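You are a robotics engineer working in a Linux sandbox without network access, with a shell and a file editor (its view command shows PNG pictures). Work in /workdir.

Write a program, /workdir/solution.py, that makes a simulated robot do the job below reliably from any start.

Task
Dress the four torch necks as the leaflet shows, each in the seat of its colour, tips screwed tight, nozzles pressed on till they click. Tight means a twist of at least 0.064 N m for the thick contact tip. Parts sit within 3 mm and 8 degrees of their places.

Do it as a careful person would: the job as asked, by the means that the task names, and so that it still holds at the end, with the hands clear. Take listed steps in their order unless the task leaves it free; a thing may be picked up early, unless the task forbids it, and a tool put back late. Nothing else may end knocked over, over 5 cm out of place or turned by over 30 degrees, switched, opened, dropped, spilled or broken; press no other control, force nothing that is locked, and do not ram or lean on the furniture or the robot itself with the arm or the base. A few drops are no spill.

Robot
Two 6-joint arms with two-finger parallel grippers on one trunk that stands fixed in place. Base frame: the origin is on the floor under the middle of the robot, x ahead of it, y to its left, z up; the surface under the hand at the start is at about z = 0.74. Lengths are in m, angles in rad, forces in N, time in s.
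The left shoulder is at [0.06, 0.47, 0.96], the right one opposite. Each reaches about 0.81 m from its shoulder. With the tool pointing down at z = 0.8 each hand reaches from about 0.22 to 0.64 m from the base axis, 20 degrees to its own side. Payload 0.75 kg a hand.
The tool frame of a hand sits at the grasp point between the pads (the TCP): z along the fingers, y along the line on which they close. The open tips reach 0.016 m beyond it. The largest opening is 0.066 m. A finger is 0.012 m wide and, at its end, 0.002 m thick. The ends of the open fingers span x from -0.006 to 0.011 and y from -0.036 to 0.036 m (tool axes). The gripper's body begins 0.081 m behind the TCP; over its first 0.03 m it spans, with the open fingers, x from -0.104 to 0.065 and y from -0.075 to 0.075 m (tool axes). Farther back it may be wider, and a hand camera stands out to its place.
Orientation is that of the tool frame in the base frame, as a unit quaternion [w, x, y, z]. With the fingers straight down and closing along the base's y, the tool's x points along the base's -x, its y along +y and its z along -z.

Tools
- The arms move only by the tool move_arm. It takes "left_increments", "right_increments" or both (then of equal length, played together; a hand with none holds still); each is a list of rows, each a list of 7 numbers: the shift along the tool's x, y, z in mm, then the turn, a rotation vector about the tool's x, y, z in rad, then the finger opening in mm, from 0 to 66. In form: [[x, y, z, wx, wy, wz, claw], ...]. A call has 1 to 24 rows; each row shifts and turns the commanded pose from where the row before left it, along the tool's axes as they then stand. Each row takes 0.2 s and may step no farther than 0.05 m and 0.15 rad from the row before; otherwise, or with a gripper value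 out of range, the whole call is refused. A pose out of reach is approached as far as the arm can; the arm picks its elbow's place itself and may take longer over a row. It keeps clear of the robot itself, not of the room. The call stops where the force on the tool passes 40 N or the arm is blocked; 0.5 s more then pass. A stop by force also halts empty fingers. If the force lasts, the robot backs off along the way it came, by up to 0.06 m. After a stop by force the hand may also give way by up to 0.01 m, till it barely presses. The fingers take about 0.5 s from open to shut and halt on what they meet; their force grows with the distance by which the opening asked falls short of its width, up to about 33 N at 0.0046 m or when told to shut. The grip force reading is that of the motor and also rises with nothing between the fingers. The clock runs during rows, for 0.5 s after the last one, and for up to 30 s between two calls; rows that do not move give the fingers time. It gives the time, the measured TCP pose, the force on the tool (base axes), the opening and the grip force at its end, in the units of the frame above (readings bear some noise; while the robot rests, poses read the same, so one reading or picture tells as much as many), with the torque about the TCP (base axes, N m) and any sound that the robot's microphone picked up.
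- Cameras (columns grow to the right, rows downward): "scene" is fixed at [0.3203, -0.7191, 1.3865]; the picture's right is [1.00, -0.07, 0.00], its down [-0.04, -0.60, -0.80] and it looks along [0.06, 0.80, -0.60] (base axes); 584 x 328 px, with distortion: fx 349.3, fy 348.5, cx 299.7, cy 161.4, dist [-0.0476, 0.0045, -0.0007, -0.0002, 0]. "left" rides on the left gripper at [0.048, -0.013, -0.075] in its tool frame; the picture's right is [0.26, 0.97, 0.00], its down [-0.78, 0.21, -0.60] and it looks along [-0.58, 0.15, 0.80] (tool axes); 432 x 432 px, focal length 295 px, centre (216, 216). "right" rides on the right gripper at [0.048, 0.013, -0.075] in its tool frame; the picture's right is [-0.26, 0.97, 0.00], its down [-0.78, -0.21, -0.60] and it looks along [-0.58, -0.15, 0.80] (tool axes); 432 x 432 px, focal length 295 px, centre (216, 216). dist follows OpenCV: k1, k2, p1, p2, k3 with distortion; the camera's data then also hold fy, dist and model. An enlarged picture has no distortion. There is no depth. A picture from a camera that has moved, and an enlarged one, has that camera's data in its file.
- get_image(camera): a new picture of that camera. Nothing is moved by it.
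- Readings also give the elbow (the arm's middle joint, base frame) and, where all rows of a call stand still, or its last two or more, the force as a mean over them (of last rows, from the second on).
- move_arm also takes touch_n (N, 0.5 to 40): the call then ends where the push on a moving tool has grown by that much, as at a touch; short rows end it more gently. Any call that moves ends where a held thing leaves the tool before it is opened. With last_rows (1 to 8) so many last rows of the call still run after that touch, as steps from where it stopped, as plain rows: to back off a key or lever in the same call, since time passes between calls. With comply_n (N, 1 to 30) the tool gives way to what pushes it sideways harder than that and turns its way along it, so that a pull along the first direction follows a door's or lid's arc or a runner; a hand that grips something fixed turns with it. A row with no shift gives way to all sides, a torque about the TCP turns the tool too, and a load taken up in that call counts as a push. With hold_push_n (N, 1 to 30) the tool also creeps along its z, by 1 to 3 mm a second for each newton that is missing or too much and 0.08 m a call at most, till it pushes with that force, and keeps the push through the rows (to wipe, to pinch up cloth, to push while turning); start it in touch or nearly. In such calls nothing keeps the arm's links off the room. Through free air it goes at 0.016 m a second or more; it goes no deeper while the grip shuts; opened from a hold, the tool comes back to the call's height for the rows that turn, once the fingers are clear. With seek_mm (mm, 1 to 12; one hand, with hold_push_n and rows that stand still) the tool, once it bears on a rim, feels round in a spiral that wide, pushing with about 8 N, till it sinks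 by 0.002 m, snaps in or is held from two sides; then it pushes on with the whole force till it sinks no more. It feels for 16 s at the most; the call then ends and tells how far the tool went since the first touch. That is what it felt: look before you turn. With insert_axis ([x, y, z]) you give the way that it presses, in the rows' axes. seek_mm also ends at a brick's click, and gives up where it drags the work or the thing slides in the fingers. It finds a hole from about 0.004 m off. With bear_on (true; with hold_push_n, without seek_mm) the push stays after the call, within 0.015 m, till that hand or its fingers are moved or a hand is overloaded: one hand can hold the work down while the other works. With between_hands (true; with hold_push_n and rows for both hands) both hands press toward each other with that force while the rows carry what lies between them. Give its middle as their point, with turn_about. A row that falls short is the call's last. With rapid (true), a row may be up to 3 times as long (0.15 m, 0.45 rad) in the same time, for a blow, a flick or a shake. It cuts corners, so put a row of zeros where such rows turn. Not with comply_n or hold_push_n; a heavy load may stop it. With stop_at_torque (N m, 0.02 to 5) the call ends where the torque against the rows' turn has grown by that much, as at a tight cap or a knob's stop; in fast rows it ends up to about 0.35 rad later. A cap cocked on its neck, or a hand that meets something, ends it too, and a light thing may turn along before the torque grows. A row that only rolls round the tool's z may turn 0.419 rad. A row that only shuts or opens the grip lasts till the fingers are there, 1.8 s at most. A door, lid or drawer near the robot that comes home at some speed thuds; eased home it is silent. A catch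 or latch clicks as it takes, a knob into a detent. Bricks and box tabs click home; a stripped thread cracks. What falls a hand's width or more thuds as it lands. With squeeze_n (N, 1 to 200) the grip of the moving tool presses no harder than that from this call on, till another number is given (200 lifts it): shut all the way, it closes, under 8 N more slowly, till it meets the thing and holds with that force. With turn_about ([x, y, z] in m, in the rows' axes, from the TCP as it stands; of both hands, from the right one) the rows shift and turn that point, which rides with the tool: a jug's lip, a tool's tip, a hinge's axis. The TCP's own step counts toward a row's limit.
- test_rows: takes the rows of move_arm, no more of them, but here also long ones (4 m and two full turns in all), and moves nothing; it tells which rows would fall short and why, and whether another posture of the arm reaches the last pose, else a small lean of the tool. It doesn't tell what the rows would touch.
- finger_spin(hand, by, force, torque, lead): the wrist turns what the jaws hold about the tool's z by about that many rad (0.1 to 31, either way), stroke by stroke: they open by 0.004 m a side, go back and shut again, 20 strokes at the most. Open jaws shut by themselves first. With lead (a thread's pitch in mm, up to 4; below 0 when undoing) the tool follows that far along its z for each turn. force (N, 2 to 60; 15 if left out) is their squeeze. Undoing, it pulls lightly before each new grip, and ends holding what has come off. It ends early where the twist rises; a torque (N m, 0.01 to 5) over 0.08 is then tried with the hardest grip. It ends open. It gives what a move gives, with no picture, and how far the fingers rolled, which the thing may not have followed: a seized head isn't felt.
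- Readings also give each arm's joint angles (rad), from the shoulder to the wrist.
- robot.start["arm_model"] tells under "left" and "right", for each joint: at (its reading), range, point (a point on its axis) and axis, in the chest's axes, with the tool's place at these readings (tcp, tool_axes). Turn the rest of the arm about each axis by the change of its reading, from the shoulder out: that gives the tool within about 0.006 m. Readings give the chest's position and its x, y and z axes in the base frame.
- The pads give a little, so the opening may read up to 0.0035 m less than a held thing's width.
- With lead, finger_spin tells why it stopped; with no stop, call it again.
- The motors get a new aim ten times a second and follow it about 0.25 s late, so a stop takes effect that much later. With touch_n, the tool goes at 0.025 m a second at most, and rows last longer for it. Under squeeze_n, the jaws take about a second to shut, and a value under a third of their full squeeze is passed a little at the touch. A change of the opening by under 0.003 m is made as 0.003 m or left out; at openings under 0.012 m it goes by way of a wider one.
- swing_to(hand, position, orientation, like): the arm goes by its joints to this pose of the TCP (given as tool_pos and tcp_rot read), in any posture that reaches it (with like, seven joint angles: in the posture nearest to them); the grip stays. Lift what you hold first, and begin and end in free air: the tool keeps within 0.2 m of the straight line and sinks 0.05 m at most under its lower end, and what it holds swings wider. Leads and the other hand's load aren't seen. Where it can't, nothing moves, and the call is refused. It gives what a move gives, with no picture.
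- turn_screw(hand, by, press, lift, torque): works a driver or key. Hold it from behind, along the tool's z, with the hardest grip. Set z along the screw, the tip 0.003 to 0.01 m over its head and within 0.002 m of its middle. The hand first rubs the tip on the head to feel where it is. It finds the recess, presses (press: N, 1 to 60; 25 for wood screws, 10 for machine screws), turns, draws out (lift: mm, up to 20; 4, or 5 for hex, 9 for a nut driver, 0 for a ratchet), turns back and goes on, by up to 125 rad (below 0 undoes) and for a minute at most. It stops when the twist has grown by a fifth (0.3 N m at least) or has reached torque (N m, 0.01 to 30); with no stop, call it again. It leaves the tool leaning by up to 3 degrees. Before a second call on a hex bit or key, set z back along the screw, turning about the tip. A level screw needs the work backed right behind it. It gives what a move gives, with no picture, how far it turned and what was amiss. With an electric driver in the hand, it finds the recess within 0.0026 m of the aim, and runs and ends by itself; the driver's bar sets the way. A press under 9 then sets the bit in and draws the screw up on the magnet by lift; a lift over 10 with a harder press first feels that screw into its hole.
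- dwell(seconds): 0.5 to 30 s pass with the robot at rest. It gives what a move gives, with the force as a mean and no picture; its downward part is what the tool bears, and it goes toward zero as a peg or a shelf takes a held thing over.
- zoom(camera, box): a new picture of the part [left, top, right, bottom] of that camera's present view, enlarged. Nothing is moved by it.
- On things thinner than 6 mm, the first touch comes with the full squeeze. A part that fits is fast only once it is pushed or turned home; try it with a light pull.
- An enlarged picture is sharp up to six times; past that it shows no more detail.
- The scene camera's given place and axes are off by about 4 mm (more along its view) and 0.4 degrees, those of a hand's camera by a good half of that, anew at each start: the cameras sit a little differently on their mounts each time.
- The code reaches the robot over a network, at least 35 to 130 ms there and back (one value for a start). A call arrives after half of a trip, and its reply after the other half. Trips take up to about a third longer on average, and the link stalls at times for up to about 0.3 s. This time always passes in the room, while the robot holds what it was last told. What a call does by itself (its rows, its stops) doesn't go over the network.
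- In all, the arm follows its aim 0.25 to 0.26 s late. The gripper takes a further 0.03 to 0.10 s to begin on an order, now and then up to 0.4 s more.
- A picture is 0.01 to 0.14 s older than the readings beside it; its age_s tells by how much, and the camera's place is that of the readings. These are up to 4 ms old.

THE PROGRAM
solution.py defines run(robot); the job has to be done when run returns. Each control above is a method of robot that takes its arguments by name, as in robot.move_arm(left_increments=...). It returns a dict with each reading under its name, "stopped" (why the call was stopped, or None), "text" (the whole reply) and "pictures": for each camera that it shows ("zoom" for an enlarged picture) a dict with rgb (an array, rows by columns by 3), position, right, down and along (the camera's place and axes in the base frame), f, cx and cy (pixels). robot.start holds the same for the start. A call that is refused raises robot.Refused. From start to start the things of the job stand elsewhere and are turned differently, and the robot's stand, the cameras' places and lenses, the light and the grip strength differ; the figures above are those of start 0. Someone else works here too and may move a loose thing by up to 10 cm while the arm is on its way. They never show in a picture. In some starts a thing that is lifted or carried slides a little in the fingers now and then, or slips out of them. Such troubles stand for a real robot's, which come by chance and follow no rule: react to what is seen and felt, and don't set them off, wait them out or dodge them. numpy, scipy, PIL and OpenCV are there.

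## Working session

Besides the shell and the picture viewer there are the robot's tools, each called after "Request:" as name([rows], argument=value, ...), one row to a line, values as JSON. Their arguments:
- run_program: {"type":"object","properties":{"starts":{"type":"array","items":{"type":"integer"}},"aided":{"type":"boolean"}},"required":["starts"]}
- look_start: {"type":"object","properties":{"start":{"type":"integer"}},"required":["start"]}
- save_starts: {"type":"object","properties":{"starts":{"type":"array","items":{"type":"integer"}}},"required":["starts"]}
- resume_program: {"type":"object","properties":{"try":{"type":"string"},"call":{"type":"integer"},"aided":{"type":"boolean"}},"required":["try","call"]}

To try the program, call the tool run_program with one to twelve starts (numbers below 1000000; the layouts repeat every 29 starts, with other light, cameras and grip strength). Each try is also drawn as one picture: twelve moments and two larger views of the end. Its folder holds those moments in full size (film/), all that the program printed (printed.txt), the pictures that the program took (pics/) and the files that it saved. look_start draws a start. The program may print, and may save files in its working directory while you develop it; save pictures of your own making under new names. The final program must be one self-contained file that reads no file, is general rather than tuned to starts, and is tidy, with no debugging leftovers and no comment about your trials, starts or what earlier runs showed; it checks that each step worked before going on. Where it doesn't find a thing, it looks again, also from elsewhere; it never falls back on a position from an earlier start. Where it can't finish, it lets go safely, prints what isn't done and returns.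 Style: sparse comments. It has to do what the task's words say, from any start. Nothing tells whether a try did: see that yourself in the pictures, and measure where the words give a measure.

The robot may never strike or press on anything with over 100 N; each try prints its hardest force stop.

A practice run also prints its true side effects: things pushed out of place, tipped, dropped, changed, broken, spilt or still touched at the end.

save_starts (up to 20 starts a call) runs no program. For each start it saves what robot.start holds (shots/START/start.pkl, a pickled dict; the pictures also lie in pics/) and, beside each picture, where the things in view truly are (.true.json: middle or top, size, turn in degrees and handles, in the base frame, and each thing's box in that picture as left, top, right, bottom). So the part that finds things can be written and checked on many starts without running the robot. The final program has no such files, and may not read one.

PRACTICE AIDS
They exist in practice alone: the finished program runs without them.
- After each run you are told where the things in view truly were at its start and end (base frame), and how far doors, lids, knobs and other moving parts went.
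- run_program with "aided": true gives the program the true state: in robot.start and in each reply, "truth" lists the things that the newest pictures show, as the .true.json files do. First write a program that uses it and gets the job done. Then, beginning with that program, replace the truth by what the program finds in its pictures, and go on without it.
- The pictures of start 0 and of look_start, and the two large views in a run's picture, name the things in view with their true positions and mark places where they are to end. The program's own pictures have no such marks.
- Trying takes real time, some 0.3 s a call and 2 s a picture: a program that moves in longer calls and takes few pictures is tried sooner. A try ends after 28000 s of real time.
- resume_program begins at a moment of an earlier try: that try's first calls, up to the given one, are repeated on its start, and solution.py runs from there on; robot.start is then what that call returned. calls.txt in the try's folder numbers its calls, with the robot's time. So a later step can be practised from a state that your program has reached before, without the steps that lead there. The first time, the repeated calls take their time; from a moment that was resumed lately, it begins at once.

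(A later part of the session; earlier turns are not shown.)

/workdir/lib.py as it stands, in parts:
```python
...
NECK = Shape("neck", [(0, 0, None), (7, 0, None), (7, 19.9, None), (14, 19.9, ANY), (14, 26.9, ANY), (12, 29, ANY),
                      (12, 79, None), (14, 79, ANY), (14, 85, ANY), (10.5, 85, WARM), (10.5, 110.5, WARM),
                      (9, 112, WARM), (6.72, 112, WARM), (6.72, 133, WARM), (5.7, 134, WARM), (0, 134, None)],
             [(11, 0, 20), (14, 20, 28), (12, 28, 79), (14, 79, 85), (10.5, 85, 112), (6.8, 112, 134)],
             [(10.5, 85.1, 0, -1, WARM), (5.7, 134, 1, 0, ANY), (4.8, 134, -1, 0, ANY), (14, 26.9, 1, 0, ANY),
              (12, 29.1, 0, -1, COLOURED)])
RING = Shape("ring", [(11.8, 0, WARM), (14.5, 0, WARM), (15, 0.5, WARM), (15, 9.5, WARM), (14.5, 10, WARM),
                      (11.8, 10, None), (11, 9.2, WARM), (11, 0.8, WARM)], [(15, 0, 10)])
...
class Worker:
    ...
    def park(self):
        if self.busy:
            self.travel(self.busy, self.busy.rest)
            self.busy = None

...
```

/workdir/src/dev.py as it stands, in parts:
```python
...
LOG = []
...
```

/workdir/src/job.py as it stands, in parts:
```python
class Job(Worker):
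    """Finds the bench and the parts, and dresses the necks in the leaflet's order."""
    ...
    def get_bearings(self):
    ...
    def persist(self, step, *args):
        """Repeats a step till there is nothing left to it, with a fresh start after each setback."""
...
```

```bash
cd /workdir && cat src/skills.py
```

```text
class Worker:
    """Moves one arm at a time, looks at things and handles them."""

    def __init__(self, robot):
        link = Link(robot)
        self.arms = [Arm(link, hand) for hand in HANDS]
        self.world = World()
        self.busy, self.stale, self.ghosts = None, False, []
        self.doubt, self.random = 0, np.random.default_rng(0)

    def noise(self, size):
        """Added to costs, so that what has just failed is tried in another way."""
        return 0.4 * self.doubt * self.random.random(size)

    def park(self):
        if self.busy:
            self.travel(self.busy, self.busy.rest)
            self.busy = None

    def travel(self, arm, goal):
        if self.busy is not arm:
            self.park()
            self.busy = arm
        for _ in range(3):
            path = route(self.world, arm, goal)
            if path is None:
                self.withdraw(arm)
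                continue
            arm.follow(path)
            if np.abs(arm.q - goal).max() < 0.08:
                return
        raise Setback("the arm does not get there")

    def withdraw(self, arm):
        """Draws the hand back or up, whichever way has more room."""
        T = arm.T
        moves = [0.045 * EZ] if arm.held else [0.045 * unit(up * EZ - back * T[:3, 2]) for back, up in ((1, 0), (1, 0.5), (1, 2), (0, 1))]
        paths = [arm.reach(shifted(T, np.outer((0.3, 0.6, 1), d)), np.sign(arm.q[4])) for d in moves]
        spaces = [min(room(self.world, arm, q).min(), 0.002) if ease(q).min() > 0 else -1 for q in paths]
        arm.glide(shifted(T, moves[np.argmax(spaces)]) if max(spaces) > -1 else backed(T, 0.03))

    def look(self, arm, target, distances, slants, cost=None, floor=TABLE + 0.03):
        """A picture of target from a viewpoint with room, the steepest unless a cost is given; None if there is none."""
        q, slant = viewpoints(arm, target, distances, slants)
        if not len(q):
            return None
        costs = cost(q) if cost else slant + 0.1 * np.abs(q - arm.q).max(1) + 0.2 * (q[:, 4] * arm.q[4] < 0)
        q = q[np.argsort(costs + self.noise(len(q)))[:600]]
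        for batch in np.array_split(q, len(q) // 40 + 1):
            ok = room(self.world, arm, batch, 0.066, floor=floor) > 0.015
            if ok.any():
                self.travel(arm, batch[ok.argmax()])
                return arm.picture()
        return None

    def nearer_arm(self, X):
        return min(self.arms, key=lambda arm: np.linalg.norm(arm.shoulder - X))

    def lose(self, thing):
        self.world.things.remove(thing)
        self.ghosts.append(thing)
        self.stale = True
        raise Setback(f"the {thing} is not where it was seen")

    def refit(self, thing, views):
        """Places a part anew by close pictures; for a contact tip this also tells which way it points."""
        shape, sights = thing.shape, [sight(self.world, v, [thing]) for v in views]
        if thing.station:
            T, share, _ = fit_shifted(shape, thing.T, sights, [0.0015, 0.0015, 0.001])
        else:
            starts = [thing.T]
            if not thing.upright and not thing.turn_known:
                starts.append(thing.T @ pose(rx(np.pi), shape.length * EZ))
            T, share, _ = max((fit_on_table(shape, P, sights) for P in starts), key=lambda f: f[1])
        if share < 0.42:
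            self.lose(thing)
        thing.T = T

    def inspect(self, thing):
        """Looks at a lying part from near by."""
        arm = self.nearer_arm(thing.middle)
        arm.claw = 66.0

        def cost(q):
            eyes = (arm.model(q) @ arm.mount)[:, :3, 3]
            rays = unit(eyes - thing.middle)
            blocked = self.world.gaps(np.linspace(thing.middle + 0.02 * rays, eyes, 12), [thing], 0).min(0) < 0.012
            return np.abs(rays @ thing.T[:3, 2]) + 1 - rays[:, 2] + 2 * blocked + 0.1 * np.abs(q - arm.q).max(1)
        view = self.look(arm, thing.middle, (0.2, 0.26), (0.1, 0.35, 0.6, 0.85), cost)
        if view is None:
            raise Setback(f"the {thing} cannot be looked at")
        self.refit(thing, [arm.close_up(thing.middle, thing.shape.length + 0.03)])
        thing.turn_known = True

    def reach_for(self, thing, hold):
        """Brings the open fingers round a part, after a last look at it; gives their pose."""
        arm, G, seen = hold.arm, inv(thing.T) @ hold.T, thing.T
        openings = hold.opening + np.array((0, 0.004, 0.008, 0.02))
        arm.claw = 1e3 * min(widest(self.world, arm, [backed(hold.T, 0.04)], hold.flip, openings, [thing]), 0.066)
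        self.travel(arm, arm.reach(backed(hold.T, 0.04), hold.flip))
        self.refit(thing, [arm.picture()])
        T = thing.T @ G
        if np.abs(apply(thing.T, thing.shape.shell) - apply(seen, thing.shape.shell)).max() > 0.005 \
                and stances(self.world, arm, T, hold.opening, [thing])[0] == np.inf:
            raise Setback(f"the {thing} has moved")
        if hold.opening > 2 * thing.shape.radius:
            arm.grip(widest(self.world, arm, [T, backed(T, 0.02)], hold.flip, openings[:3], [thing]))
        else:
            arm.grip(hold.opening)
        for back, within in ((0.014, 0.001), (0, 0.0012)):
            arm.glide(backed(T, back))
            arm.home_in(PADS, apply(backed(T, back), PADS), within, tries=3)
        return T

    def take(self, thing, hold):
        """Grips a part and lifts it."""
        arm, T = hold.arm, self.reach_for(thing, hold)
        arm.width = arm.grip(0)
        if abs(arm.width - GRIPPED[thing.shape]) > 0.0025:
            self.lose(thing)
        self.world.things.remove(thing)
        squared = pose(rz(hold.skew), T[:3, 3]) @ shifted(thing.T, -T[:3, 3])
        thing.T, thing.station, thing.home, arm.held = inv(T) @ squared, None, False, thing
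        arm.glide(shifted(T, 0.04 * EZ))

    def check_hold(self, arm, views):
        thing = arm.held
        T, share, _ = fit_in_hand(thing.shape, thing.T, views, (5, 2.5, 1, 0.5))
        if share > 0.35:
            thing.T = T
        if thing.shape is NECK:
            close = arm.close_up(apply(arm.T @ thing.T, 0.012 * EZ), 0.05)
            T, share, _ = fit_in_hand(NECK, find_foot(thing.T, close), [views[0], close], (1.5, 0.8, 0.5, 0.4), 0.001, foot_edges)
            if share > 0.35:
                thing.T, thing.turn_known = T, True

    def let_go(self, arm, T, station=None):
        """Opens the hand where it is and draws it back; the part is then taken to be at T."""
        thing, arm.held = arm.held, None
        thing.T, thing.station = T, station
        self.world.things.append(thing)
        openings = arm.width + np.array((0.007, 0.011, 0.015))
        arm.grip(widest(self.world, arm, [arm.T], np.sign(arm.q[4]), openings, self.world.stack(station) if station else [thing]))
        self.withdraw(arm)

    def set_down(self, arm, wanted):
        """Lays the held part on a free spot from which it is easily taken; wanted adds a cost for each [arm, grasp]."""
        thing, shape = arm.held, arm.held.shape
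        G, upright = inv(thing.T), abs((arm.T @ thing.T)[2, 2]) > 0.8 and shape in (RING, DIFFUSER)
        G = pose(rz(-np.arctan2(G[1, 2], G[0, 2]))) @ G if not upright else G
        users = [a for a, costs in zip(self.arms, wanted) if costs.min() < 2]
        best = (np.inf, None, None)
        for n, P in enumerate(free_spots(self.world, shape, upright, users + [arm])[:120]):
            cost, flip = stances(self.world, arm, shifted(P, 0.001 * EZ) @ G, arm.width + 0.009, [])
            for k in np.argsort(cost)[:1 if upright else len(P):2]:
                if cost[k] < min(best[0], 3):
                    later = np.sort((taking_costs(self.world, self.arms, thing, P[k]) + wanted).min(1))
                    best = min(best, (cost[k] + later[0] + 0.2 * min(later[1], 3), P[k], flip[k]), key=lambda b: b[0])
            if best[0] < 0.5 + 0.03 * n:
                break
        if best[1] is None:
            raise Setback(f"there is no free spot for the {thing}")
        T, point = best[1] @ G, apply(thing.T, shape.length / 2 * EZ)
        self.travel(arm, arm.reach(shifted(T, 0.04 * EZ), best[2]))
        arm.glide(shifted(T, 0.008 * EZ))
        arm.sink(point, apply(T, point), 0.001)
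        self.let_go(arm, best[1])
        self.refit(thing, [arm.picture()])

    def drag(self, thing, hold):
        """Draws a part that cannot be gripped out of its corner, with the fingertips on it."""
        arm, start, others = hold.arm, thing.T, np.linspace(0.3, 1, 4)
        shell, options = apply(start, thing.shape.shell), []
        space = min(self.world.gaps(shell, [thing], 0).min() - 0.001, 0.002)
        for length, azimuth in zip(*combinations((0.015, 0.03, 0.06), AZIMUTHS[::6])):
            d = np.outer(others, length * rz(azimuth)[:, 0])
            cost, flip = stances(self.world, arm, shifted(hold.T, d), hold.opening, [thing])
            if cost.max() < np.inf and self.world.gaps(shell + d[:, None], [thing], 0).min() > space:
                thing.T = shifted(start, d[-1])
                later = best_hold(self.world, self.arms, thing, True).cost
                options.append((min(later, 9) + 0.3 * cost.max() + 8 * length + self.noise(1)[0], d[-1]))
        thing.T = start
        if not options:
            raise Setback(f"the {thing} cannot be moved")
        d = min(options, key=lambda o: o[0])[1]
        T, force = self.reach_for(thing, hold), (0 if thing.shape is RING else -4) * EZ
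        arm.glide(T, force=force, point=PADS)
        arm.glide(shifted(T, d), 0.003, force=force, point=PADS)
        thing.T = shifted(thing.T, d)
        arm.glide(shifted(T, d + 0.04 * EZ))
        self.inspect(thing)

    def relocate(self, thing, wanted):
        """Moves a part that lies awkwardly to a better spot, or a step toward it; tells whether there was a way."""
        for self.world.give in (0, 0.007):
            hold = best_hold(self.world, self.arms, thing, True, self.noise)
            other = best_hold(self.world, self.arms, thing, False, self.noise) if hold.cost > 2.5 else hold
            if min(hold.cost, other.cost) < np.inf:
                break
        try:
            if other.cost + 0.7 < hold.cost:
                self.drag(thing, other)
            elif hold.cost < np.inf:
                self.take(thing, hold)
                self.world.give = 0
                self.set_down(hold.arm, wanted)
        finally:
            self.world.give = 0
        return min(hold.cost, other.cost) < np.inf

    def locate(self, station, views):
        """The pose of a station as these views show it."""
        stack = self.world.stack(station)
        if not stack and not station.is_seat:
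            return station.T
        sights = [sight(self.world, v, stack) for v in views]
        T, share, _ = fit_shifted(Stack(stack) if stack else Socket, station.T, sights, [0.001, 0.001, 0.0005])
        return T if share > 0.4 else station.T

    def put(self, arm, station, azimuth, flip):
        """Fits the held part to a station, lets go and checks that it is there."""
        thing = arm.held
        clear, mouth, rest = LEVELS[thing.shape]
        base = station.T

        def at(height):
            return base @ pose(rz(azimuth), height * EZ) @ inv(thing.T)
        self.travel(arm, arm.reach(at(clear + 0.015), flip))
        for miss in SEARCH:
            arm.glide(at(clear + 0.007))
            views = [arm.picture(), arm.close_up(apply(base, clear * EZ), 0.06)]
            azimuth += self.hold_turn(arm, views)
            base = self.locate(station, views)
            arm.glide(at(mouth + 0.005))
            arm.sink(thing.T[:3, 3], apply(base, (*miss, mouth)), 0.005)
            if (inv(base) @ arm.T @ thing.T)[2, 3] < mouth - (0.0012 if thing.shape is TIP else 0.0025):
                break
        else:
            arm.glide(at(clear + 0.015))
            raise Setback(f"the {thing} does not go onto {station}")
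        self.push_home(arm, at(rest), station)

    def hold_turn(self, arm, views):
        """Checks the hold; gives the half turn by which the part's frame has changed with that, if any."""
        before = arm.held.T
        self.check_hold(arm, views)
        return np.pi * (before[:3, 0] @ arm.held.T[:3, 0] < 0)

    def push_home(self, arm, T, station):
        thing, clicks = arm.held, arm.clicks
        point, resting_ = thing.T[:3, 3], T @ thing.T
        if thing.shape is not TIP:
            for force in (0, 8, 14, 20, 26) if thing.shape is NOZZLE else (0, 3, 7):
                arm.glide(T, 0.008, force=-force * EZ, point=point)
                down = apply(arm.T, point)[2] < resting_[2, 3] + 0.0008
                if arm.clicks > clicks if thing.shape is NOZZLE else down:
                    break
            if force > 3:
                arm.glide(arm.T, force=0 * EZ)
        thing.clicked = thing.clicked or arm.clicks > clicks
        self.let_go(arm, resting_, station)
        self.confirm(arm, thing)

    def confirm(self, arm, thing):
        """Checks by pictures that a part is on its station, and how high it sits."""
        station, shape = thing.station, thing.shape
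        clear, _, rest = LEVELS[shape]
        views = [arm.picture(), arm.close_up(apply(station.T, (rest + min(shape.length, 0.06) / 2) * EZ), min(shape.length, 0.06) + 0.03)]
        sights = [sight(self.world, v, [thing]) for v in views]
        starts = [pose(thing.T[:3, :3], apply(station.T, h * EZ)) for h in np.arange(rest, rest + 0.011 if shape is TIP else clear, 0.004)]
        T, share, _ = max((fit_shifted(shape, P, sights, [0.0015, 0.0015, 0.003]) for P in starts), key=lambda f: f[1])
        if share < 0.35:
            self.lose(thing)
        thing.T, thing.proud = T, T[2, 3] - station.T[2, 3] - rest
        thing.home = thing.proud < 0.002 and shape is not TIP and (shape is not NOZZLE or thing.clicked or thing.proud < 0.001)

    def press_again(self, thing):
        """Takes a part that sits too high anew and pushes it down."""
        T = thing.T @ pose(rz(AZIMUTHS)) @ np.array(GRASPS[thing.shape])[:, None]
        station, opening = thing.station, 2 * thing.shape.radius + 0.009
        costs, flips = np.array([stances(self.world, arm, T, opening, [thing], (-thing.proud,)) for arm in self.arms]).swapaxes(0, 1)
        k = cheapest(costs + self.noise(costs.shape))
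        arm = self.arms[k[0]]
        T = self.reach_for(thing, Hold(0, arm, T[k[1:]], flips[k], opening, 0))
        arm.width = arm.grip(0)
        self.world.things.remove(thing)
        thing.T, arm.held = inv(T) @ thing.T, thing
        self.push_home(arm, shifted(T, -thing.proud * EZ), station)

    def screw(self, tip):
        """Turns a contact tip down, stroke by stroke, till it stops and the hardest grip slips on it."""
        station = tip.station
        arcs = [(longest_arc(self.world, arm, station, G), arm, G) for arm in self.arms for G in TWISTS]
        (n, azimuths, flip), arm, G = max(arcs, key=lambda a: min(a[0][0], 28) - 8 * self.noise(1)[0])
        if n < 8:
            raise Setback(f"there is no room to turn the tip on {station}")
        azimuths, point = azimuths[max(n - 28, 0) // 2:][:28], apply(inv(G), 0.019 * EZ)

        def at(azimuth):
            return pose(rz(azimuth), tip.T[:3, 3]) @ G

        def stroke(arc, squeeze, **options):
            arm.follow(arm.reach(at(azimuths[azimuths <= arm_azimuth()][::-1][:0]), flip)) if False else None
        raise NotImplementedError


def cheapest(costs):
    if not np.min(costs) < 50:
        raise Setback("no arm can get at it")
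    return np.unravel_index(np.argmin(costs), np.shape(costs))


PADS = np.array((0.003, 0, 0.012))
GRIPPED = {NECK: 0.0232, RING: 0.0283, DIFFUSER: 0.0188, TIP: 0.0108, NOZZLE: 0.0268}
SEARCH = 1e-3 * np.array([(0, 0), (0, 0), (1.2, 0), (-1.2, 0), (0, 1.2), (0, -1.2)])
TWISTS = [grasp(tilt, 0.019, (0.003, 0.005)) for tilt in (80, 70, 90, 60)]
```

```bash
cd /workdir && cat src/job.py
```

```text
class Job(Worker):
    """Finds the bench and the parts, and dresses the necks in the leaflet's order."""

    def __init__(self, robot):
        super().__init__(robot)
        self.routes, self.setbacks, self.views = None, 0, []

    def rise_and_rest(self, arm):
        """The first move, before the bench is known: high over it to the arm's own side."""
        q = arm.q
        while fk(arm.hand, q)[2, 3] < 1.03:
            q[1] -= 0.03
        arm.follow([q, arm.rest])

    def take_sight(self, view, span):
        turn_to_fixtures(view, span)
        information = fit_fixtures(view, self.world.hidden, (10, 6, 4, 2, 2), [0.02] * 3 + [0.2] * 3)
        if information is not None:
            view.arm.add_sight(view, information)
            self.views.append(view)
        return information is not None

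    def find_bench(self, arm, guess):
        """Looks for the rail, first where it is guessed to be and then to either side; sets the arm's origin."""
        for aside in (0, -0.12, 0.12, -0.24, 0.24, 0.06, -0.06):
            arm.origin, arm.claw = shifted(guess, aside * EY), 66.0
            view = self.look(arm, np.array((-0.06, 0, 0.76)), (0.34, 0.38), (0.2, 0.4, 0.6, 0.75), floor=0.88)
            if view:
                arm.grip(0.032)
                arm.fit_mount([view, arm.picture()])
                view.T = arm.model(view.q) @ arm.mount
                F = inv(search_fixtures(view)[0])
                arm.origin, view.T = F @ arm.origin, F @ view.T
                if self.take_sight(view, 0.1):
                    return
        raise Setback("the rail cannot be found")

    def calibrate(self, arm):
        """Looks at the fixtures from many postures, to learn where the hand truly is for given readings."""
        done, views = [arm.q], []

        def cost(q):
            novelty = np.linalg.norm((q[:, None] - np.array(done)) * (2, 2, 1.5, 0.7, 1.2, 0.5), axis=2).min(1)
            return 0.15 * np.abs(q - arm.q).max(1) + 0.5 * np.maximum(np.abs(q[:, 3]) - 1.8, 0) - np.minimum(novelty, 1 if early else 1.8)
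        while len(arm.sights) < 12 and len(done) < 20:
            early = len(arm.sights) < 4
            arm.claw = (66.0, 66.0, 36.0)[len(done) % 3]
            ranges = ((0.28, 0.33), (0.2, 0.5, 0.7)) if early else ((0.17, 0.22, 0.28), (0.2, 0.5, 0.75, 0.95))
            view = self.look(arm, np.array((-0.045, 0, 0.76)), *ranges, cost, 0.86 if early else TABLE + 0.03)
            done.append(arm.q)
            if view:
                views.append(view)
                self.take_sight(view, 0.1 if early else 0.03)
        if len(arm.sights) < 7:
            raise Setback("the fixtures cannot be made out")
        arm.fit_mount(views)
        arm.fit_errors()

    def sweep(self, arm, targets, distances=(0.33,)):
        """Pictures of those of these places on the table that lie on the arm's side."""
        arm.claw, other = 66.0, SHOULDER[HANDS[arm.hand == "left"]]
        X = [np.array((*xy, TABLE)) for xy in targets]
        X = [p for p in X if np.linalg.norm(p - arm.shoulder) < np.linalg.norm(p - apply(arm.origin, other)) + 0.08]
        views = [self.look(arm, p, distances, (0.05, 0.25, 0.45, 0.65, 0.85)) for p in X]
        return [v for v in views if v]

    def get_bearings(self):
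        middle = np.mean([arm.T[1, 3] for arm in self.arms]) - 0.04
        guess, arms = pose(p=(-0.5, -middle, 0)), sorted(self.arms, key=lambda arm: abs(arm.shoulder[1] - middle))
        for arm in self.arms:
            self.rise_and_rest(arm)
        for arm in arms:
            self.find_bench(arm, guess)
            self.calibrate(arm)
            self.views += self.sweep(arm, OVERVIEW)
            guess = arm.base(arm.errors)
        self.world.leaflet = find_leaflet(self.views) or self.world.leaflet
        read_colours(self.world, self.views)
        self.survey(self.views)
        self.views = []

    def survey(self, views=()):
        """Finds the loose parts anew; while some are missing, it looks from other places too."""
        before, views = self.world.loose(), list(views)
        for targets, distances in ((OVERVIEW * (not views), (0.33,)), (CORNERS, (0.24, 0.28))):
            for arm in sorted(self.arms, key=lambda arm: arm is not self.busy):
                views += self.sweep(arm, targets, distances)
            known, self.world.things = self.world.things, [t for t in self.world.things if t.station]
            find_parts(self.world, views, self.ghosts)
            if not any(self.world.missing(shape) for shape in LEVELS):
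                break
        for thing in self.world.loose():
            if thing.shape is NECK:
                thing.colour = min({s.colour for s in self.world.seats} - {t.colour for t in self.world.things})
            for old in before:
                if old.shape is thing.shape and old.turn_known and np.linalg.norm(old.middle - thing.middle) < 0.004:
                    thing.T, thing.turn_known = old.T, True
        self.stale = False

    def holder(self):
        return next((arm for arm in self.arms if arm.held), None)

    def part_on(self, station, shape):
        return next((t for t in self.world.stack(station) if t.shape is shape), None)

    def clear_corners(self):
        """Moves one of the parts that the seated necks would shut in; tells whether there was one."""
        scene = copy.copy(self.world)
        scene.things = self.world.loose() + [Thing(NECK, s.T, s) for s in self.world.seats]
        if self.holder():
            self.set_down(self.holder(), np.zeros((2, 1)))
            return True
        for thing in self.world.loose():
            poses = [thing.T] if thing.turn_known else [thing.T, thing.T @ pose(rx(np.pi), thing.shape.length * EZ)]
            if max(taking_costs(scene, self.arms, thing, P).min() for P in poses) > 1.3 and thing.middle[0] > 0:
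                if not thing.turn_known:
                    self.inspect(thing)
                    return True
                if self.relocate(thing, np.zeros((2, 1))):
                    return True
        return False

    def seat_of(self, neck):
        return next(s for s in self.world.seats if s.colour == neck.colour)

    def next_neck(self):
        """Takes one step toward having the necks in their seats; tells whether there was any to take."""
        arm, necks = self.holder(), [t for t in self.world.things if t.shape is NECK]
        self.routes = routes = self.routes or NeckRoutes(self.world, self.arms)
        taken = [t.station for t in necks if t.station]
        if arm:
            neck = arm.held
            self.check_hold(arm, [arm.picture()])
            if not neck.turn_known:
                raise Setback(f"the foot of the {neck} cannot be made out")
            standing = routes.costs(self.seat_of(neck), taken)[2]
            costs, flips = np.array([station_stances(self.world, arm, NECK, s, [inv(neck.T)]) for s in routes.stations])[:, :, 0].swapaxes(0, 1)
            costs = costs + np.tile(standing, 2) + [[99 * (s in taken) + 0.1 * s.is_seat] for s in routes.stations]
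            i, j = cheapest(costs + self.noise(costs.shape))
            self.put(arm, routes.stations[i], AZIMUTHS[j], flips[i, j])
            return True
        for neck in necks:
            if not neck.station:
                return self.fetch(NECK, [np.minimum(routes.costs(self.seat_of(neck), taken)[1].mean(-1) / 5, 5)]) is not None
            if neck.station is self.seat_of(neck) and not neck.home:
                self.press_again(neck)
                return True
        left = {t.station: t for t in necks if t.station is not self.seat_of(t)}
        if not left:
            return False
        begun = [s for s, t in left.items() if t.turn_known]
        start = (begun or routes.best_order({s: self.seat_of(t) for s, t in left.items()}, [s for s in taken if s not in left])[1])[0]
        neck = left[start]
        held = routes.costs(self.seat_of(neck), [s for s in taken if s is not start])[1]
        turn_ = round(np.arctan2(neck.T[1, 0], neck.T[0, 0]) / AZIMUTHS[1])
        later = held[..., (turn_ - np.arange(72)) % 36] if neck.turn_known else held.mean(-1, keepdims=True)
        costs, flips = np.array([station_stances(self.world, arm, NECK, start, GRASPS[NECK]) for arm in self.arms]).swapaxes(0, 1)
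        k = cheapest(costs + later + self.noise(costs.shape))
        T = pose(rz(AZIMUTHS[k[2]]), neck.T[:3, 3]) @ GRASPS[NECK][k[1]]
        self.take(neck, Hold(0, self.arms[k[0]], T, flips[k], 2 * NECK.radius + 0.005, 0))
        return True

    def fetch(self, shape, wanted):
        """Takes a loose part so that it can go to one of the stations; wanted is the cost of that [station, arm, grasp].

        If no part lies right for that, one is moved instead.
        """
        parts = self.world.loose(shape)
        for thing in parts:
            if not thing.turn_known:
                self.inspect(thing)
        if not parts:
            self.stale = True
            raise Setback(f"a {shape.name} is missing")
        costs = np.array([taking_costs(self.world, self.arms, t, t.T) for t in parts])[:, None] + wanted
        costs += self.noise(costs.shape)
        pairs = np.minimum(costs.min((2, 3)), 6)
        for i, j in sorted(zip(*linear_sum_assignment(pairs)), key=pairs.__getitem__):
            thing = parts[i]
            if pairs[i, j] < 2.5 + self.doubt:
                a, g = cheapest(costs[i, j])
                T, opening = direct_grasps(shape, thing.T)[g], 2 * shape.radius + 0.007
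                cost, flip = stances(self.world, self.arms[a], T, opening, [thing])
                k = (cost + self.noise(len(T))).argmin()
                self.take(thing, Hold(0, self.arms[a], T[k], flip[k], opening, 0))
                thing.turn_known = shape is not NECK
                return j
            if self.relocate(thing, wanted[j]):
                return j
        raise Setback(f"no {shape.name} can be got at")

    def next_part(self, shape, below):
        """Takes one step toward having a part of this kind home on each neck; tells whether there was any to take."""
        arm = self.holder()
        seats = [s for s in self.world.seats if self.part_on(s, below) and not self.part_on(s, shape)]
        if arm:
            self.check_hold(arm, [arm.picture()])
            costs, flips = np.array([station_stances(self.world, arm, shape, s, [inv(arm.held.T)]) for s in seats])[:, :, 0].swapaxes(0, 1)
            costs += self.noise(costs.shape) + [[0.8 * (s is not self.goal)] for s in seats]
            if costs.min() < 5 and self.doubt < 3:
                i, j = cheapest(costs)
                self.put(arm, seats[i], AZIMUTHS[j], flips[i, j])
            else:
                self.set_down(arm, np.zeros((2, 1)))
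            return True
        for thing in self.world.things:
            if thing.shape is shape and thing.station and not thing.home:
                (self.screw if shape is TIP else self.press_again)(thing)
                return True
        if seats:
            wanted = [[station_stances(self.world, a, shape, s, GRASPS[shape], AZIMUTHS[::2])[0].min(-1) for a in self.arms] for s in seats]
            self.goal = seats[self.fetch(shape, np.array(wanted))]
        return bool(seats)

    def recover(self):
        """Frees the hand after a setback."""
        arm = self.busy
        if arm is None:
            return
        if arm.slipped:
            arm.held, self.stale = None, True
        if not arm.held and arm.claw < 30:
            arm.grip(arm.reading("opening") + 0.012)
        if room(self.world, arm, arm.q, held=arm.held) < 0.012:
            self.withdraw(arm)

    def persist(self, step, *args):
        """Repeats a step till there is nothing left to it, with a fresh start after each setback."""
        trouble = None
        for _ in range(60):
            try:
                if trouble:
                    self.recover()
                if self.stale and not self.holder():
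                    self.survey()
                if not step(*args):
                    return
                trouble, self.doubt = None, max(self.doubt - 0.5, 0)
            except Setback as setback:
                print("setback:", setback)
                trouble, self.doubt = setback, self.doubt + 1
                if self.doubt > 7:
                    break
        raise Setback(str(trouble or "the work does not get on"))

    def work(self):
        if not any(self.world.stack(s) for s in self.world.seats):
            self.persist(self.clear_corners)
        self.persist(self.next_neck)
        for below, shape in zip(LEVELS, list(LEVELS)[1:]):
            self.persist(self.next_part, shape, below)
        self.park()


OVERVIEW = [(-0.15, 0.27), (0.12, 0.3), (0.11, 0.02), (-0.15, 0.02), (-0.15, -0.23), (0.12, -0.23)]
CORNERS = [(-0.2, 0.36), (0, 0.35), (0.18, 0.3), (0.08, 0.14), (-0.08, 0.15), (-0.22, 0.12), (-0.22, -0.1), (-0.07, -0.05),
           (0.08, -0.08), (0.18, -0.27), (0, -0.27), (-0.2, -0.29)]


def run(robot):
    job = Job(robot)
    job.get_bearings()
    job.work()
```

```bash
cd /workdir && python - <<'E'
s=open('src/job.py').read()
s=s.replace("self.routes, self.setbacks, self.views = None, 0, []","self.routes, self.goal, self.views = None, None, []")
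s=s.replace("            known, self.world.things = self.world.things, [t for t in self.world.things if t.station]\n","            self.world.things = [t for t in self.world.things if t.station]\n")
open('src/job.py','w').write(s)
E
cat > r1.py <<'E'

def run(robot):
    job = Job(robot)
    try:
        job.get_bearings()
        job.persist(job.clear_corners); job.persist(job.next_neck); job.persist(job.next_part, RING, NECK)
        job.park()
    except Exception:
        traceback.print_exc(file=sys.stdout)
    print('cpu', time.process_time(), 'calls', len(LOG))
E
./mk r1.py
```

```text
(no output)
```

Request:
run_program(starts=[0,2])

```text
start 0: the program ran to its end; ended at 528 s after 409 calls; force stops 3, the hardest at 40 N; side effects: tn neck2 is still touched; picture: runs/029_start0/film.png
truly, at the start (base frame, m): white torch neck middle [0.5, 0.265, 0.811], turned -70.0 degrees; insulator ring middle [0.629, 0.141, 0.745], turned 88.0 degrees; gas diffuser middle [0.594, -0.113, 0.749], turned -132.0 degrees; blue torch neck middle [0.36, 0.265, 0.811], turned -125.0 degrees; insulator ring middle [0.316, -0.09, 0.745], turned -31.0 degrees; gas diffuser middle [0.351, 0.038, 0.749], turned -39.0 degrees; red torch neck middle [0.57, 0.265, 0.811], turned -30.0 degrees; insulator ring middle [0.355, -0.016, 0.745], turned -119.0 degrees; gas diffuser middle [0.455, 0.087, 0.749], turned -87.0 degrees; green torch neck middle [0.43, 0.265, 0.811], turned -90.0 degrees; insulator ring middle [0.408, 0.147, 0.745], turned -70.0 degrees; gas diffuser middle [0.643, -0.193, 0.749], turned 53.0 degrees; thick contact tip middle [0.647, -0.102, 0.746], turned -142.0 degrees; wide gas nozzle middle [0.537, -0.258, 0.754], turned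 -117.0 degrees; thick contact tip middle [0.291, -0.023, 0.746], turned -13.0 degrees; wide gas nozzle middle [0.338, -0.29, 0.754], turned 27.0 degrees
truly, at the end (base frame, m): white torch neck middle [0.5, 0.265, 0.811], turned -70.0 degrees; insulator ring middle [0.629, 0.141, 0.745], turned 88.0 degrees; gas diffuser middle [0.594, -0.113, 0.749], turned -132.0 degrees; blue torch neck middle [0.36, 0.265, 0.811], turned -125.0 degrees; insulator ring middle [0.316, -0.09, 0.745], turned -31.0 degrees; red torch neck middle [0.569, 0.266, 0.84], turned 35.0 degrees; green torch neck middle [0.525, 0.056, 0.819], turned -90.0 degrees; insulator ring middle [0.408, 0.147, 0.745], turned -70.0 degrees; gas diffuser middle [0.643, -0.193, 0.749], turned 53.0 degrees; wide gas nozzle middle [0.537, -0.258, 0.754], turned -117.0 degrees; wide gas nozzle middle [0.338, -0.29, 0.754], turned 27.0 degrees; thick contact tip middle [0.504, 0.194, 0.746], turned -148.0 degrees; wide gas nozzle middle [0.427, -0.247, 0.754], turned -103.0 degrees; thick contact tip middle [0.342, -0.154, 0.746], turned 17.0 degrees; black signal plug middle [0.43, 0.491, 0.747], turned 178.0 degrees; leaflet middle [0.796, 0.088, 0.873], turned -87.0 degrees
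setback: the tip is not where it was seen
setback: the nozzle is not where it was seen
setback: stopped in row 3 (right hand): the force on the tool passed its limit at 40 N (the readings are from after the stop); the commanded pose is now the measured one
setback: stopped in row 3 (right hand): the force on the tool passed its limit at 40 N (the readings are from after the stop); the commanded pose is now the measured one
setback: stopped in row 4 (right hand): the force on the tool passed its limit at 40 N (the readings are from after the stop); the commanded pose is now the measured one
setback: stopped in row 4 (right hand): the held thing left the tool; the commanded pose is now the measured one
setback: stopped in row 3 (left hand): the arm was blocked (hand on something outside); the commanded pose is now the measured one
setback: stopped in row 3 (left hand): the arm was blocked (hand on something outside); the commanded pose is now the measured one
setback: stopped in row 3 (left hand): the arm was blocked (hand on something outside); the commanded pose is now the measured one
setback: the red neck does not go onto the holder
Traceback (most recent call last):
  File "solution.py", line 2171, in run
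    job.persist(job.clear_corners); job.persist(job.next_neck); job.persist(job.next_part, RING, NECK)
                                    ~~~~~~~~~~~^^^^^^^^^^^^^^^
  File "solution.py", line 2018, in persist
    raise Setback(str(trouble or "the work does not get on"))
<run_path>.Setback: the red neck does not go onto the holder
cpu 40.578215724 calls 409

start 2: the program ran to its end; ended at 648 s after 478 calls; force stops 0; side effects: none; picture: runs/029_start2/film.png
truly, at the start (base frame, m): white torch neck middle [0.45, 0.265, 0.811], turned -70.0 degrees; insulator ring middle [0.294, 0.054, 0.745], turned 19.0 degrees; gas diffuser middle [0.309, -0.252, 0.749], turned -55.0 degrees; blue torch neck middle [0.31, 0.265, 0.811], turned -125.0 degrees; insulator ring middle [0.415, 0.007, 0.745], turned -100.0 degrees; gas diffuser middle [0.325, -0.311, 0.749], turned 38.0 degrees; red torch neck middle [0.52, 0.265, 0.811], turned -30.0 degrees; insulator ring middle [0.432, 0.202, 0.745], turned -157.0 degrees; gas diffuser middle [0.412, 0.071, 0.749], turned 173.0 degrees; green torch neck middle [0.38, 0.265, 0.811], turned -90.0 degrees; insulator ring middle [0.265, -0.097, 0.745], turned -54.0 degrees; gas diffuser middle [0.266, -0.047, 0.749], turned -13.0 degrees; thick contact tip middle [0.595, 0.282, 0.746], turned -159.0 degrees; wide gas nozzle middle [0.571, -0.047, 0.754], turned -93.0 degrees; thick contact tip middle [0.569, -0.208, 0.746], turned -33.0 degrees; wide gas nozzle middle [0.274, -0.183, 0.754], turned -88.0 degrees
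truly, at the end (base frame, m): white torch neck middle [0.475, 0.128, 0.819], turned -90.0 degrees; insulator ring middle [0.475, -0.088, 0.842], turned 27.0 degrees; gas diffuser middle [0.309, -0.252, 0.749], turned -55.0 degrees; blue torch neck middle [0.475, 0.056, 0.819], turned 90.0 degrees; insulator ring middle [0.475, 0.056, 0.842], turned -90.0 degrees; gas diffuser middle [0.325, -0.311, 0.749], turned 38.0 degrees; red torch neck middle [0.475, -0.016, 0.819], turned 90.0 degrees; insulator ring middle [0.475, 0.128, 0.842], turned -93.0 degrees; gas diffuser middle [0.412, 0.071, 0.749], turned 173.0 degrees; green torch neck middle [0.475, -0.088, 0.819], turned 90.0 degrees; thick contact tip middle [0.595, 0.282, 0.746], turned -159.0 degrees; wide gas nozzle middle [0.349, -0.158, 0.754], turned -171.0 degrees; thick contact tip middle [0.569, -0.208, 0.746], turned -33.0 degrees; wide gas nozzle middle [0.274, -0.183, 0.754], turned -88.0 degrees; thick contact tip middle [0.408, 0.148, 0.746], turned -81.0 degrees; thick contact tip middle [0.336, 0.164, 0.746], turned 12.0 degrees
setback: the nozzle is not where it was seen
setback: the nozzle is not where it was seen
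setback: the nozzle is not where it was seen
setback: the ring is not where it was seen
cpu 42.879908669 calls 478
```

```bash
cd /workdir; cat runs/029_start0/notes.txt | cut -c1-220
```

```text
#6 10 mount left 2 0.9508196721311475 [-1.9  0.3  1.1 -0.7 -1.7  0.8]
#6 10   sight True 296/0.98 [25.9 65.1]
#8 13   sight True 275/0.89 [ 5.5 19.2]
#10 14   sight True 259/0.97 [1.3 4. ]
#12 16   sight True 296/0.95 [0.5 2.4]
#14 20   sight True 361/0.96 [1.3 1.1]
#16 22   sight True 179/0.95 [1.2 5.6]
#18 27   sight True 218/0.76 [0.8 4.1]
#21 34   sight True 266/0.86 [0.6 3.2]
#23 37   sight True 211/0.81 [0.6 2.7]
#26 45   sight True 175/0.72 [0.5 3.7]
#28 47   sight True 155/0.82 [0.9 5. ]
#30 51   sight True 290/0.89 [0.3 1.4]
#30 51 mount left 11 0.9796511627906976 [-1.7  0.2  1.1 -1.3 -3.6 -0.2]
#44 70 mount right 2 0.8974358974358975 [-0.3 -0.6  1.3 -1.6 -1.3  1.2]
#44 70   sight True 322/0.96 [ 6.7 39.9]
#46 72   sight True 281/0.83 [1.1 4.7]
#48 74   sight True 251/0.82 [0.4 1.7]
#50 77   sight True 304/0.84 [0.6 3.9]
#52 81   sight True 282/0.79 [0.8 2.6]
#54 84   sight True 172/0.84 [1.1 3.2]
#56 89   sight True 298/0.87 [0.9 3.3]
#58 94   sight True 212/0.77 [1.  4.8]
#60 99   sight True 273/0.88 [0.7 1. ]
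#62 102   sight True 249/0.87 [0.8 4.1]
#64 105   sight True 253/0.86 [0.2 1.7]
#66 109   sight True 247/0.84 [1.1 2.7]
#66 109 mount right 11 0.9782608695652174 [-0.2 -0.5  1.2 -1.3 -1.6  1. ]
#74 119 SURVEY [('r', -170, -36), ('r', -117, 127), ('r', -209, -110), ('r', 105, 122), ('d', -174, 18), ('d', 69, -133), ('d', -70, 67), ('d', 118, -213), ('t', -24, 172), ('t', -182, -173), ('t', 122, -123), ('t', -232
#74 119 INSPECT tip [ 122. -123.  746.]
#77 128   table tip 0.51/100 [ 0.9  0.9 45.6]
#77 128   table tip 0.94/106 [-0.1  2.4 63. ]
#77 128 TAKE tip [ 122. -122.  746.] right cost 0.7 tilt 38 az 38 op 18 skew 0.0 q [ 30  63  53  11  26 -18]
#80 138   table tip 0.74/87 [0.7 0.6 4.4]
#86 144   width 10.6
#86 144 SETDOWN tip
#94 155   sink [ 1.   0.5 -0.1] F [0.4, -1.7, 1.8] op 0.0106
#94 155   letgo [-237.   45.  746.] err [ 0.8  0.5 -0.3] op 0.0106 clicks 0
#97 157   table tip 0.00/88 [0. 0. 0.]
#97 157 !! SETBACK the tip is not where it was seen < lose refit set_down relocate clear_corners
#97 157 RECOVER
#116 184 SURVEY [('r', -170, -36), ('r', 105, 122), ('r', -117, 127), ('r', -209, -110), ('d', -70, 67), ('d', 69, -133), ('d', 118, -213), ('d', -174, 18), ('t', -21, 174), ('t', -182, -174), ('t', -234, -41), ('t', -24
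#116 184 TAKE nozzle [ 76.  26. 754.] left cost 1.6 tilt 34 az -38 op 39 skew 0.3 q [-38  63  49   1  36 -20]
#118 191   table nozzle 0.65/205 [-2.1 -4.5 95.6]
#126 200   width 26.6
#126 200 SETDOWN nozzle
#134 212   sink [-0.4  1.9 -2.2] F [-1.7, 1.8, 1.3] op 0.0266
#134 212   letgo [-228.  141.  754.] err [ 0.   1.8 -1.8] op 0.0266 clicks 0
#137 214   table nozzle 0.26/245 [ 0.2  5.6 78.8]
#137 214 !! SETBACK the nozzle is not where it was seen < lose refit set_down relocate clear_corners
#137 214 RECOVER
#156 245 SURVEY [('r', 105, 122), ('r', -170, -36), ('r', -117, 127), ('r', -209, -110), ('d', 69, -133), ('d', 118, -213), ('d', -70, 67), ('d', -174, 18), ('t', -22, 174), ('t', -183, -173), ('t', -232, -42), ('t', -24
#156 245 TAKE green neck [-95. 245. 811.] left cost 0.0 tilt 50 az -105 op 33 skew 0.0 q [ -8  38 104 -56  65 131]
#160 264   refit neck 0.74/508 [ 0.6 -0.1  0.7]
#167 271   width 23.2
#168 271   hand neck 0.79/402 [-0.4  0.3 -0.2 -4.   5.3  4.7] 
#169 271   hand neck 0.82/705 [-0.1 -0.   0.2 16.1 -3.9 12.9] yaw -1.2
#169 271 PUT green neck the blue seat left az 0 q [-28  63  49 -53  67  93]
#173 276   hand neck 0.93/586 [ 0.3 -0.1 -0.2  0.7  5.8 -0.9] 
#174 276   hand neck 0.89/706 [-0.1 -0.   0.2 -3.8 -4.8 -3.6] yaw 0.5
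#174 276   locate target 0.72/112 [-0.1 -0.2  0.5]
#183 285   sink [ 1.9 -1.7  0.8] F [-4.5, 1.3, 1.4] op 0.0232
#186 286   hand neck 0.92/585 [ 0.1 -0.  -0.2  0.3  4.8 -0.4] 
#187 286   hand neck 0.89/704 [-0.1 -0.   0.2  6.7 -4.1  5.1] yaw -0.7
#187 286   locate target 0.75/101 [-0.1 -0.5  0.3]
#196 296   sink [ 1.8 -1.4  1.1] F [-8.0, 3.5, 3.1] op 0.0232
#199 297   hand neck 0.92/587 [ 0.1  0.  -0.1 -0.1  3.4  0.1] 
#200 297   hand neck 0.92/704 [-0.1 -0.1  0.1  9.1 -3.7  6.2] yaw -0.5
#200 297   locate target 0.73/105 [-0.2 -0.3  0.3]
#209 307   sink [-2.4  0.5 -5.1] F [-7.1, 4.1, -0.2] op 0.0232
#210 308   letgo [ -0.  36. 752.] err [-1.   0.4  0.6] op 0.0232 clicks 0
#214 310   confirm green neck 0.88/867 [-0.1 -0.3  0.9] home True
#214 310 TAKE green neck [ -0.  36. 820.] right cost 0.0 tilt 62 az 35 op 33 skew 0.0 q [ 53  57  70  67 -18 -59]
#218 322   refit neck 0.72/453 [ 0.5  0.6 -1. ]
#227 331 !! SETBACK stopped in row 3 (right hand): the force on the tool passed its limit at 40 N (the readings are from after the stop); the commanded pose is now the measured one < send follow glide take next_neck
#227 331   width 23.2
#227 331 RECOVER
#228 332 !! SETBACK stopped in row 3 (right hand): the force on the tool passed its limit at 40 N (the readings are from after the stop); the commanded pose is now the measured one < send follow glide withdraw recover
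#228 332 RECOVER
#229 334 !! SETBACK stopped in row 4 (right hand): the force on the tool passed its limit at 40 N (the readings are from after the stop); the commanded pose is now the measured one < send follow glide withdraw recover
#229 334 RECOVER
#230 335 !! SETBACK stopped in row 4 (right hand): the held thing left the tool; the commanded pose is now the measured one < send follow glide withdraw recover
#230 335 RECOVER
#278 402 SURVEY [('r', -117, 127), ('r', -170, -36), ('r', -209, -110), ('r', 105, 122), ('d', -70, 67), ('d', 69, -133), ('d', 118, -213), ('d', -174, 18), ('t', -21, 174), ('t', -182, -174), ('t', -232, -43), ('t', -24
#278 402 TAKE red neck [ 45. 245. 811.] left cost 0.0 tilt 38 az -90 op 33 skew 0.0 q [ -9  48  73 -43  62  98]
#281 413   refit neck 0.76/492 [ 0.7 -0.4  1.5]
#286 419   width 23.2
#287 419   hand neck 0.83/438 [ 1.8 -0.4 -0.3  8.3 12.6 -6.5] 
#288 419   hand neck 0.89/741 [-0.1 -0.  -0.   1.6 -5.3  2.5] yaw 59.8
#288 419 PUT red neck the white seat left az 180 q [ -49   52   63   44   66 -102]
#293 427   hand neck 0.91/642 [ 0.5 -0.  -0.1  0.4  6.1 -0.3] 
#294 427   hand neck 0.92/738 [-0.2  0.  -0.  -1.7 -6.3 -1. ] yaw -179.9
#294 427   locate target 0.61/46 [ 0.6  0.5 -0.2]
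#303 437   sink [ 0.2 -0.1 -4.4] F [0.8, -0.1, -1.1] op 0.0232
#307 441   letgo [  1. 108. 752.] err [ 1.9 -0.9  8.1] op 0.0232 clicks 0
#311 444   confirm red neck 0.79/953 [0.3 0.2 0.1] home True
#311 444 TAKE red neck [  0. 108. 819.] left cost 0.0 tilt 38 az -60 op 33 skew 0.0 q [-30  39  90 -45  26  62]
#313 450   refit neck 0.92/493 [ 0.  -0.6  0.1]
#320 457   width 23.2
#321 457   hand neck 0.90/438 [ -1.5   0.3   0.7  -3.  -53.6   2.2] 
#322 457   hand neck 0.93/735 [-0.1 -0.  -0.1  1.8 -4.8  2.7] yaw 179.5
#322 457 PUT red neck the red seat left az 180 q [-44  57  52 -14  40  20]
#324 460 !! SETBACK stopped in row 3 (left hand): the arm was blocked (hand on something outside); the commanded pose is now the measured one < send follow travel put next_neck
#324 460   travel missed [-44  54  51 -12  44  18] [-37  54  50 -11  45  19]
#324 460 RECOVER
#325 460   hand neck 0.88/439 [ 1.   0.2 -0.5 -2.3 23.2  1.6] 
#326 460   hand neck 0.92/737 [-0.1 -0.   0.   6.3 -3.8  8.9] yaw -174.8
#326 460 PUT red neck the red seat left az 180 q [-44  56  54 -14  38  20]
#328 463 !! SETBACK stopped in row 3 (left hand): the arm was blocked (hand on something outside); the commanded pose is now the measured one < send follow travel put next_neck
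#328 463   travel missed [-44  53  53 -13  42  18] [-37  53  53 -12  41  19]
#328 463 RECOVER
#329 463   hand neck 0.87/439 [ 0.1  0.   0.   0.1  4.1 -0.1] 
#330 463   hand neck 0.91/737 [-0.1 -0.   0.  -0.1 -3.5 -0. ] yaw -173.9
#330 463 PUT red neck the red seat left az 180 q [-44  56  54 -14  37  20]
#332 466 !! SETBACK stopped in row 3 (left hand): the arm was blocked (hand on something outside); the commanded pose is now the measured one < send follow travel put next_neck
#332 466   travel missed [-44  53  53 -13  41  18] [-37  53  53 -12  41  19]
#332 466 RECOVER
#333 466   hand neck 0.87/439 [ 0.1  0.  -0.   0.1  3.5 -0.1] 
#334 466   hand neck 0.92/738 [-0.1 -0.   0.  -0.  -3.4 -0.2] yaw -173.6
#334 466 PUT red neck the holder left az 125 q [-10  59  49 -33  84 106]
#338 470   hand neck 0.88/637 [ 0.2 -0.1 -0.1  0.9  1.7 -0.7] 
#339 470   hand neck 0.81/737 [-0.  -0.   0.   3.4 -1.   4.1] yaw 124.5
#348 480   sink [-0.2 -0.3 -1.6] F [-0.8, -0.6, -0.5] op 0.0232
#351 481   hand neck 0.87/637 [ 0.1 -0.  -0.   0.2  1.4 -0.1] 
#352 481   hand neck 0.80/739 [ -0.   -0.    0.   -8.9  -1.  -12.6] yaw 126.1
#361 490   sink [ 2.6 -0.2  2. ] F [-3.5, 1.2, 4.3] op 0.0232
#364 491   hand neck 0.89/640 [ 0.1  0.  -0.1 -0.5  3.4  0.4] 
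#365 491   hand neck 0.80/740 [-0.  -0.  -0.   8.  -1.  10.4] yaw 124.4
#370 496   sink [ 1.4 -0.2  2.2] F [-8.6, 2.0, 5.8] op 0.0232
#373 498   hand neck 0.89/637 [ 0.   0.  -0.   0.1  1.7 -0. ] 
#374 498   hand neck 0.79/742 [ 0.   0.  -0.1  7.5 -1.2 10.8] yaw 128.2
#383 507   sink [ 0.1  0.3 -2.3] F [-3.2, 0.1, -0.7] op 0.0232
#386 508   hand neck 0.88/640 [ 0.  -0.  -0.   0.3  2.1 -0.2] 
#387 508   hand neck 0.80/741 [-0.   0.  -0.   2.8 -0.5  3.8] yaw -58.7
#396 517   sink [ 1.9 -1.1  2.1] F [-11.1, 3.5, 4.4] op 0.0232
#399 518   hand neck 0.87/639 [ 0.1  0.   0.  -0.2  1.6  0.2] 
#400 518   hand neck 0.78/736 [-0.  -0.  -0.  -1.4 -0.5 -2.5] yaw -54.8
#408 526   sink [ 1.4 -1.   2.1] F [1.5, 0.9, 6.5] op 0.0232
#409 528 !! SETBACK the red neck does not go onto the holder < put next_neck persist run <module>
#409 528 !! SETBACK the red neck does not go onto the holder < persist run <module> _run_code _run_module_as_main
```

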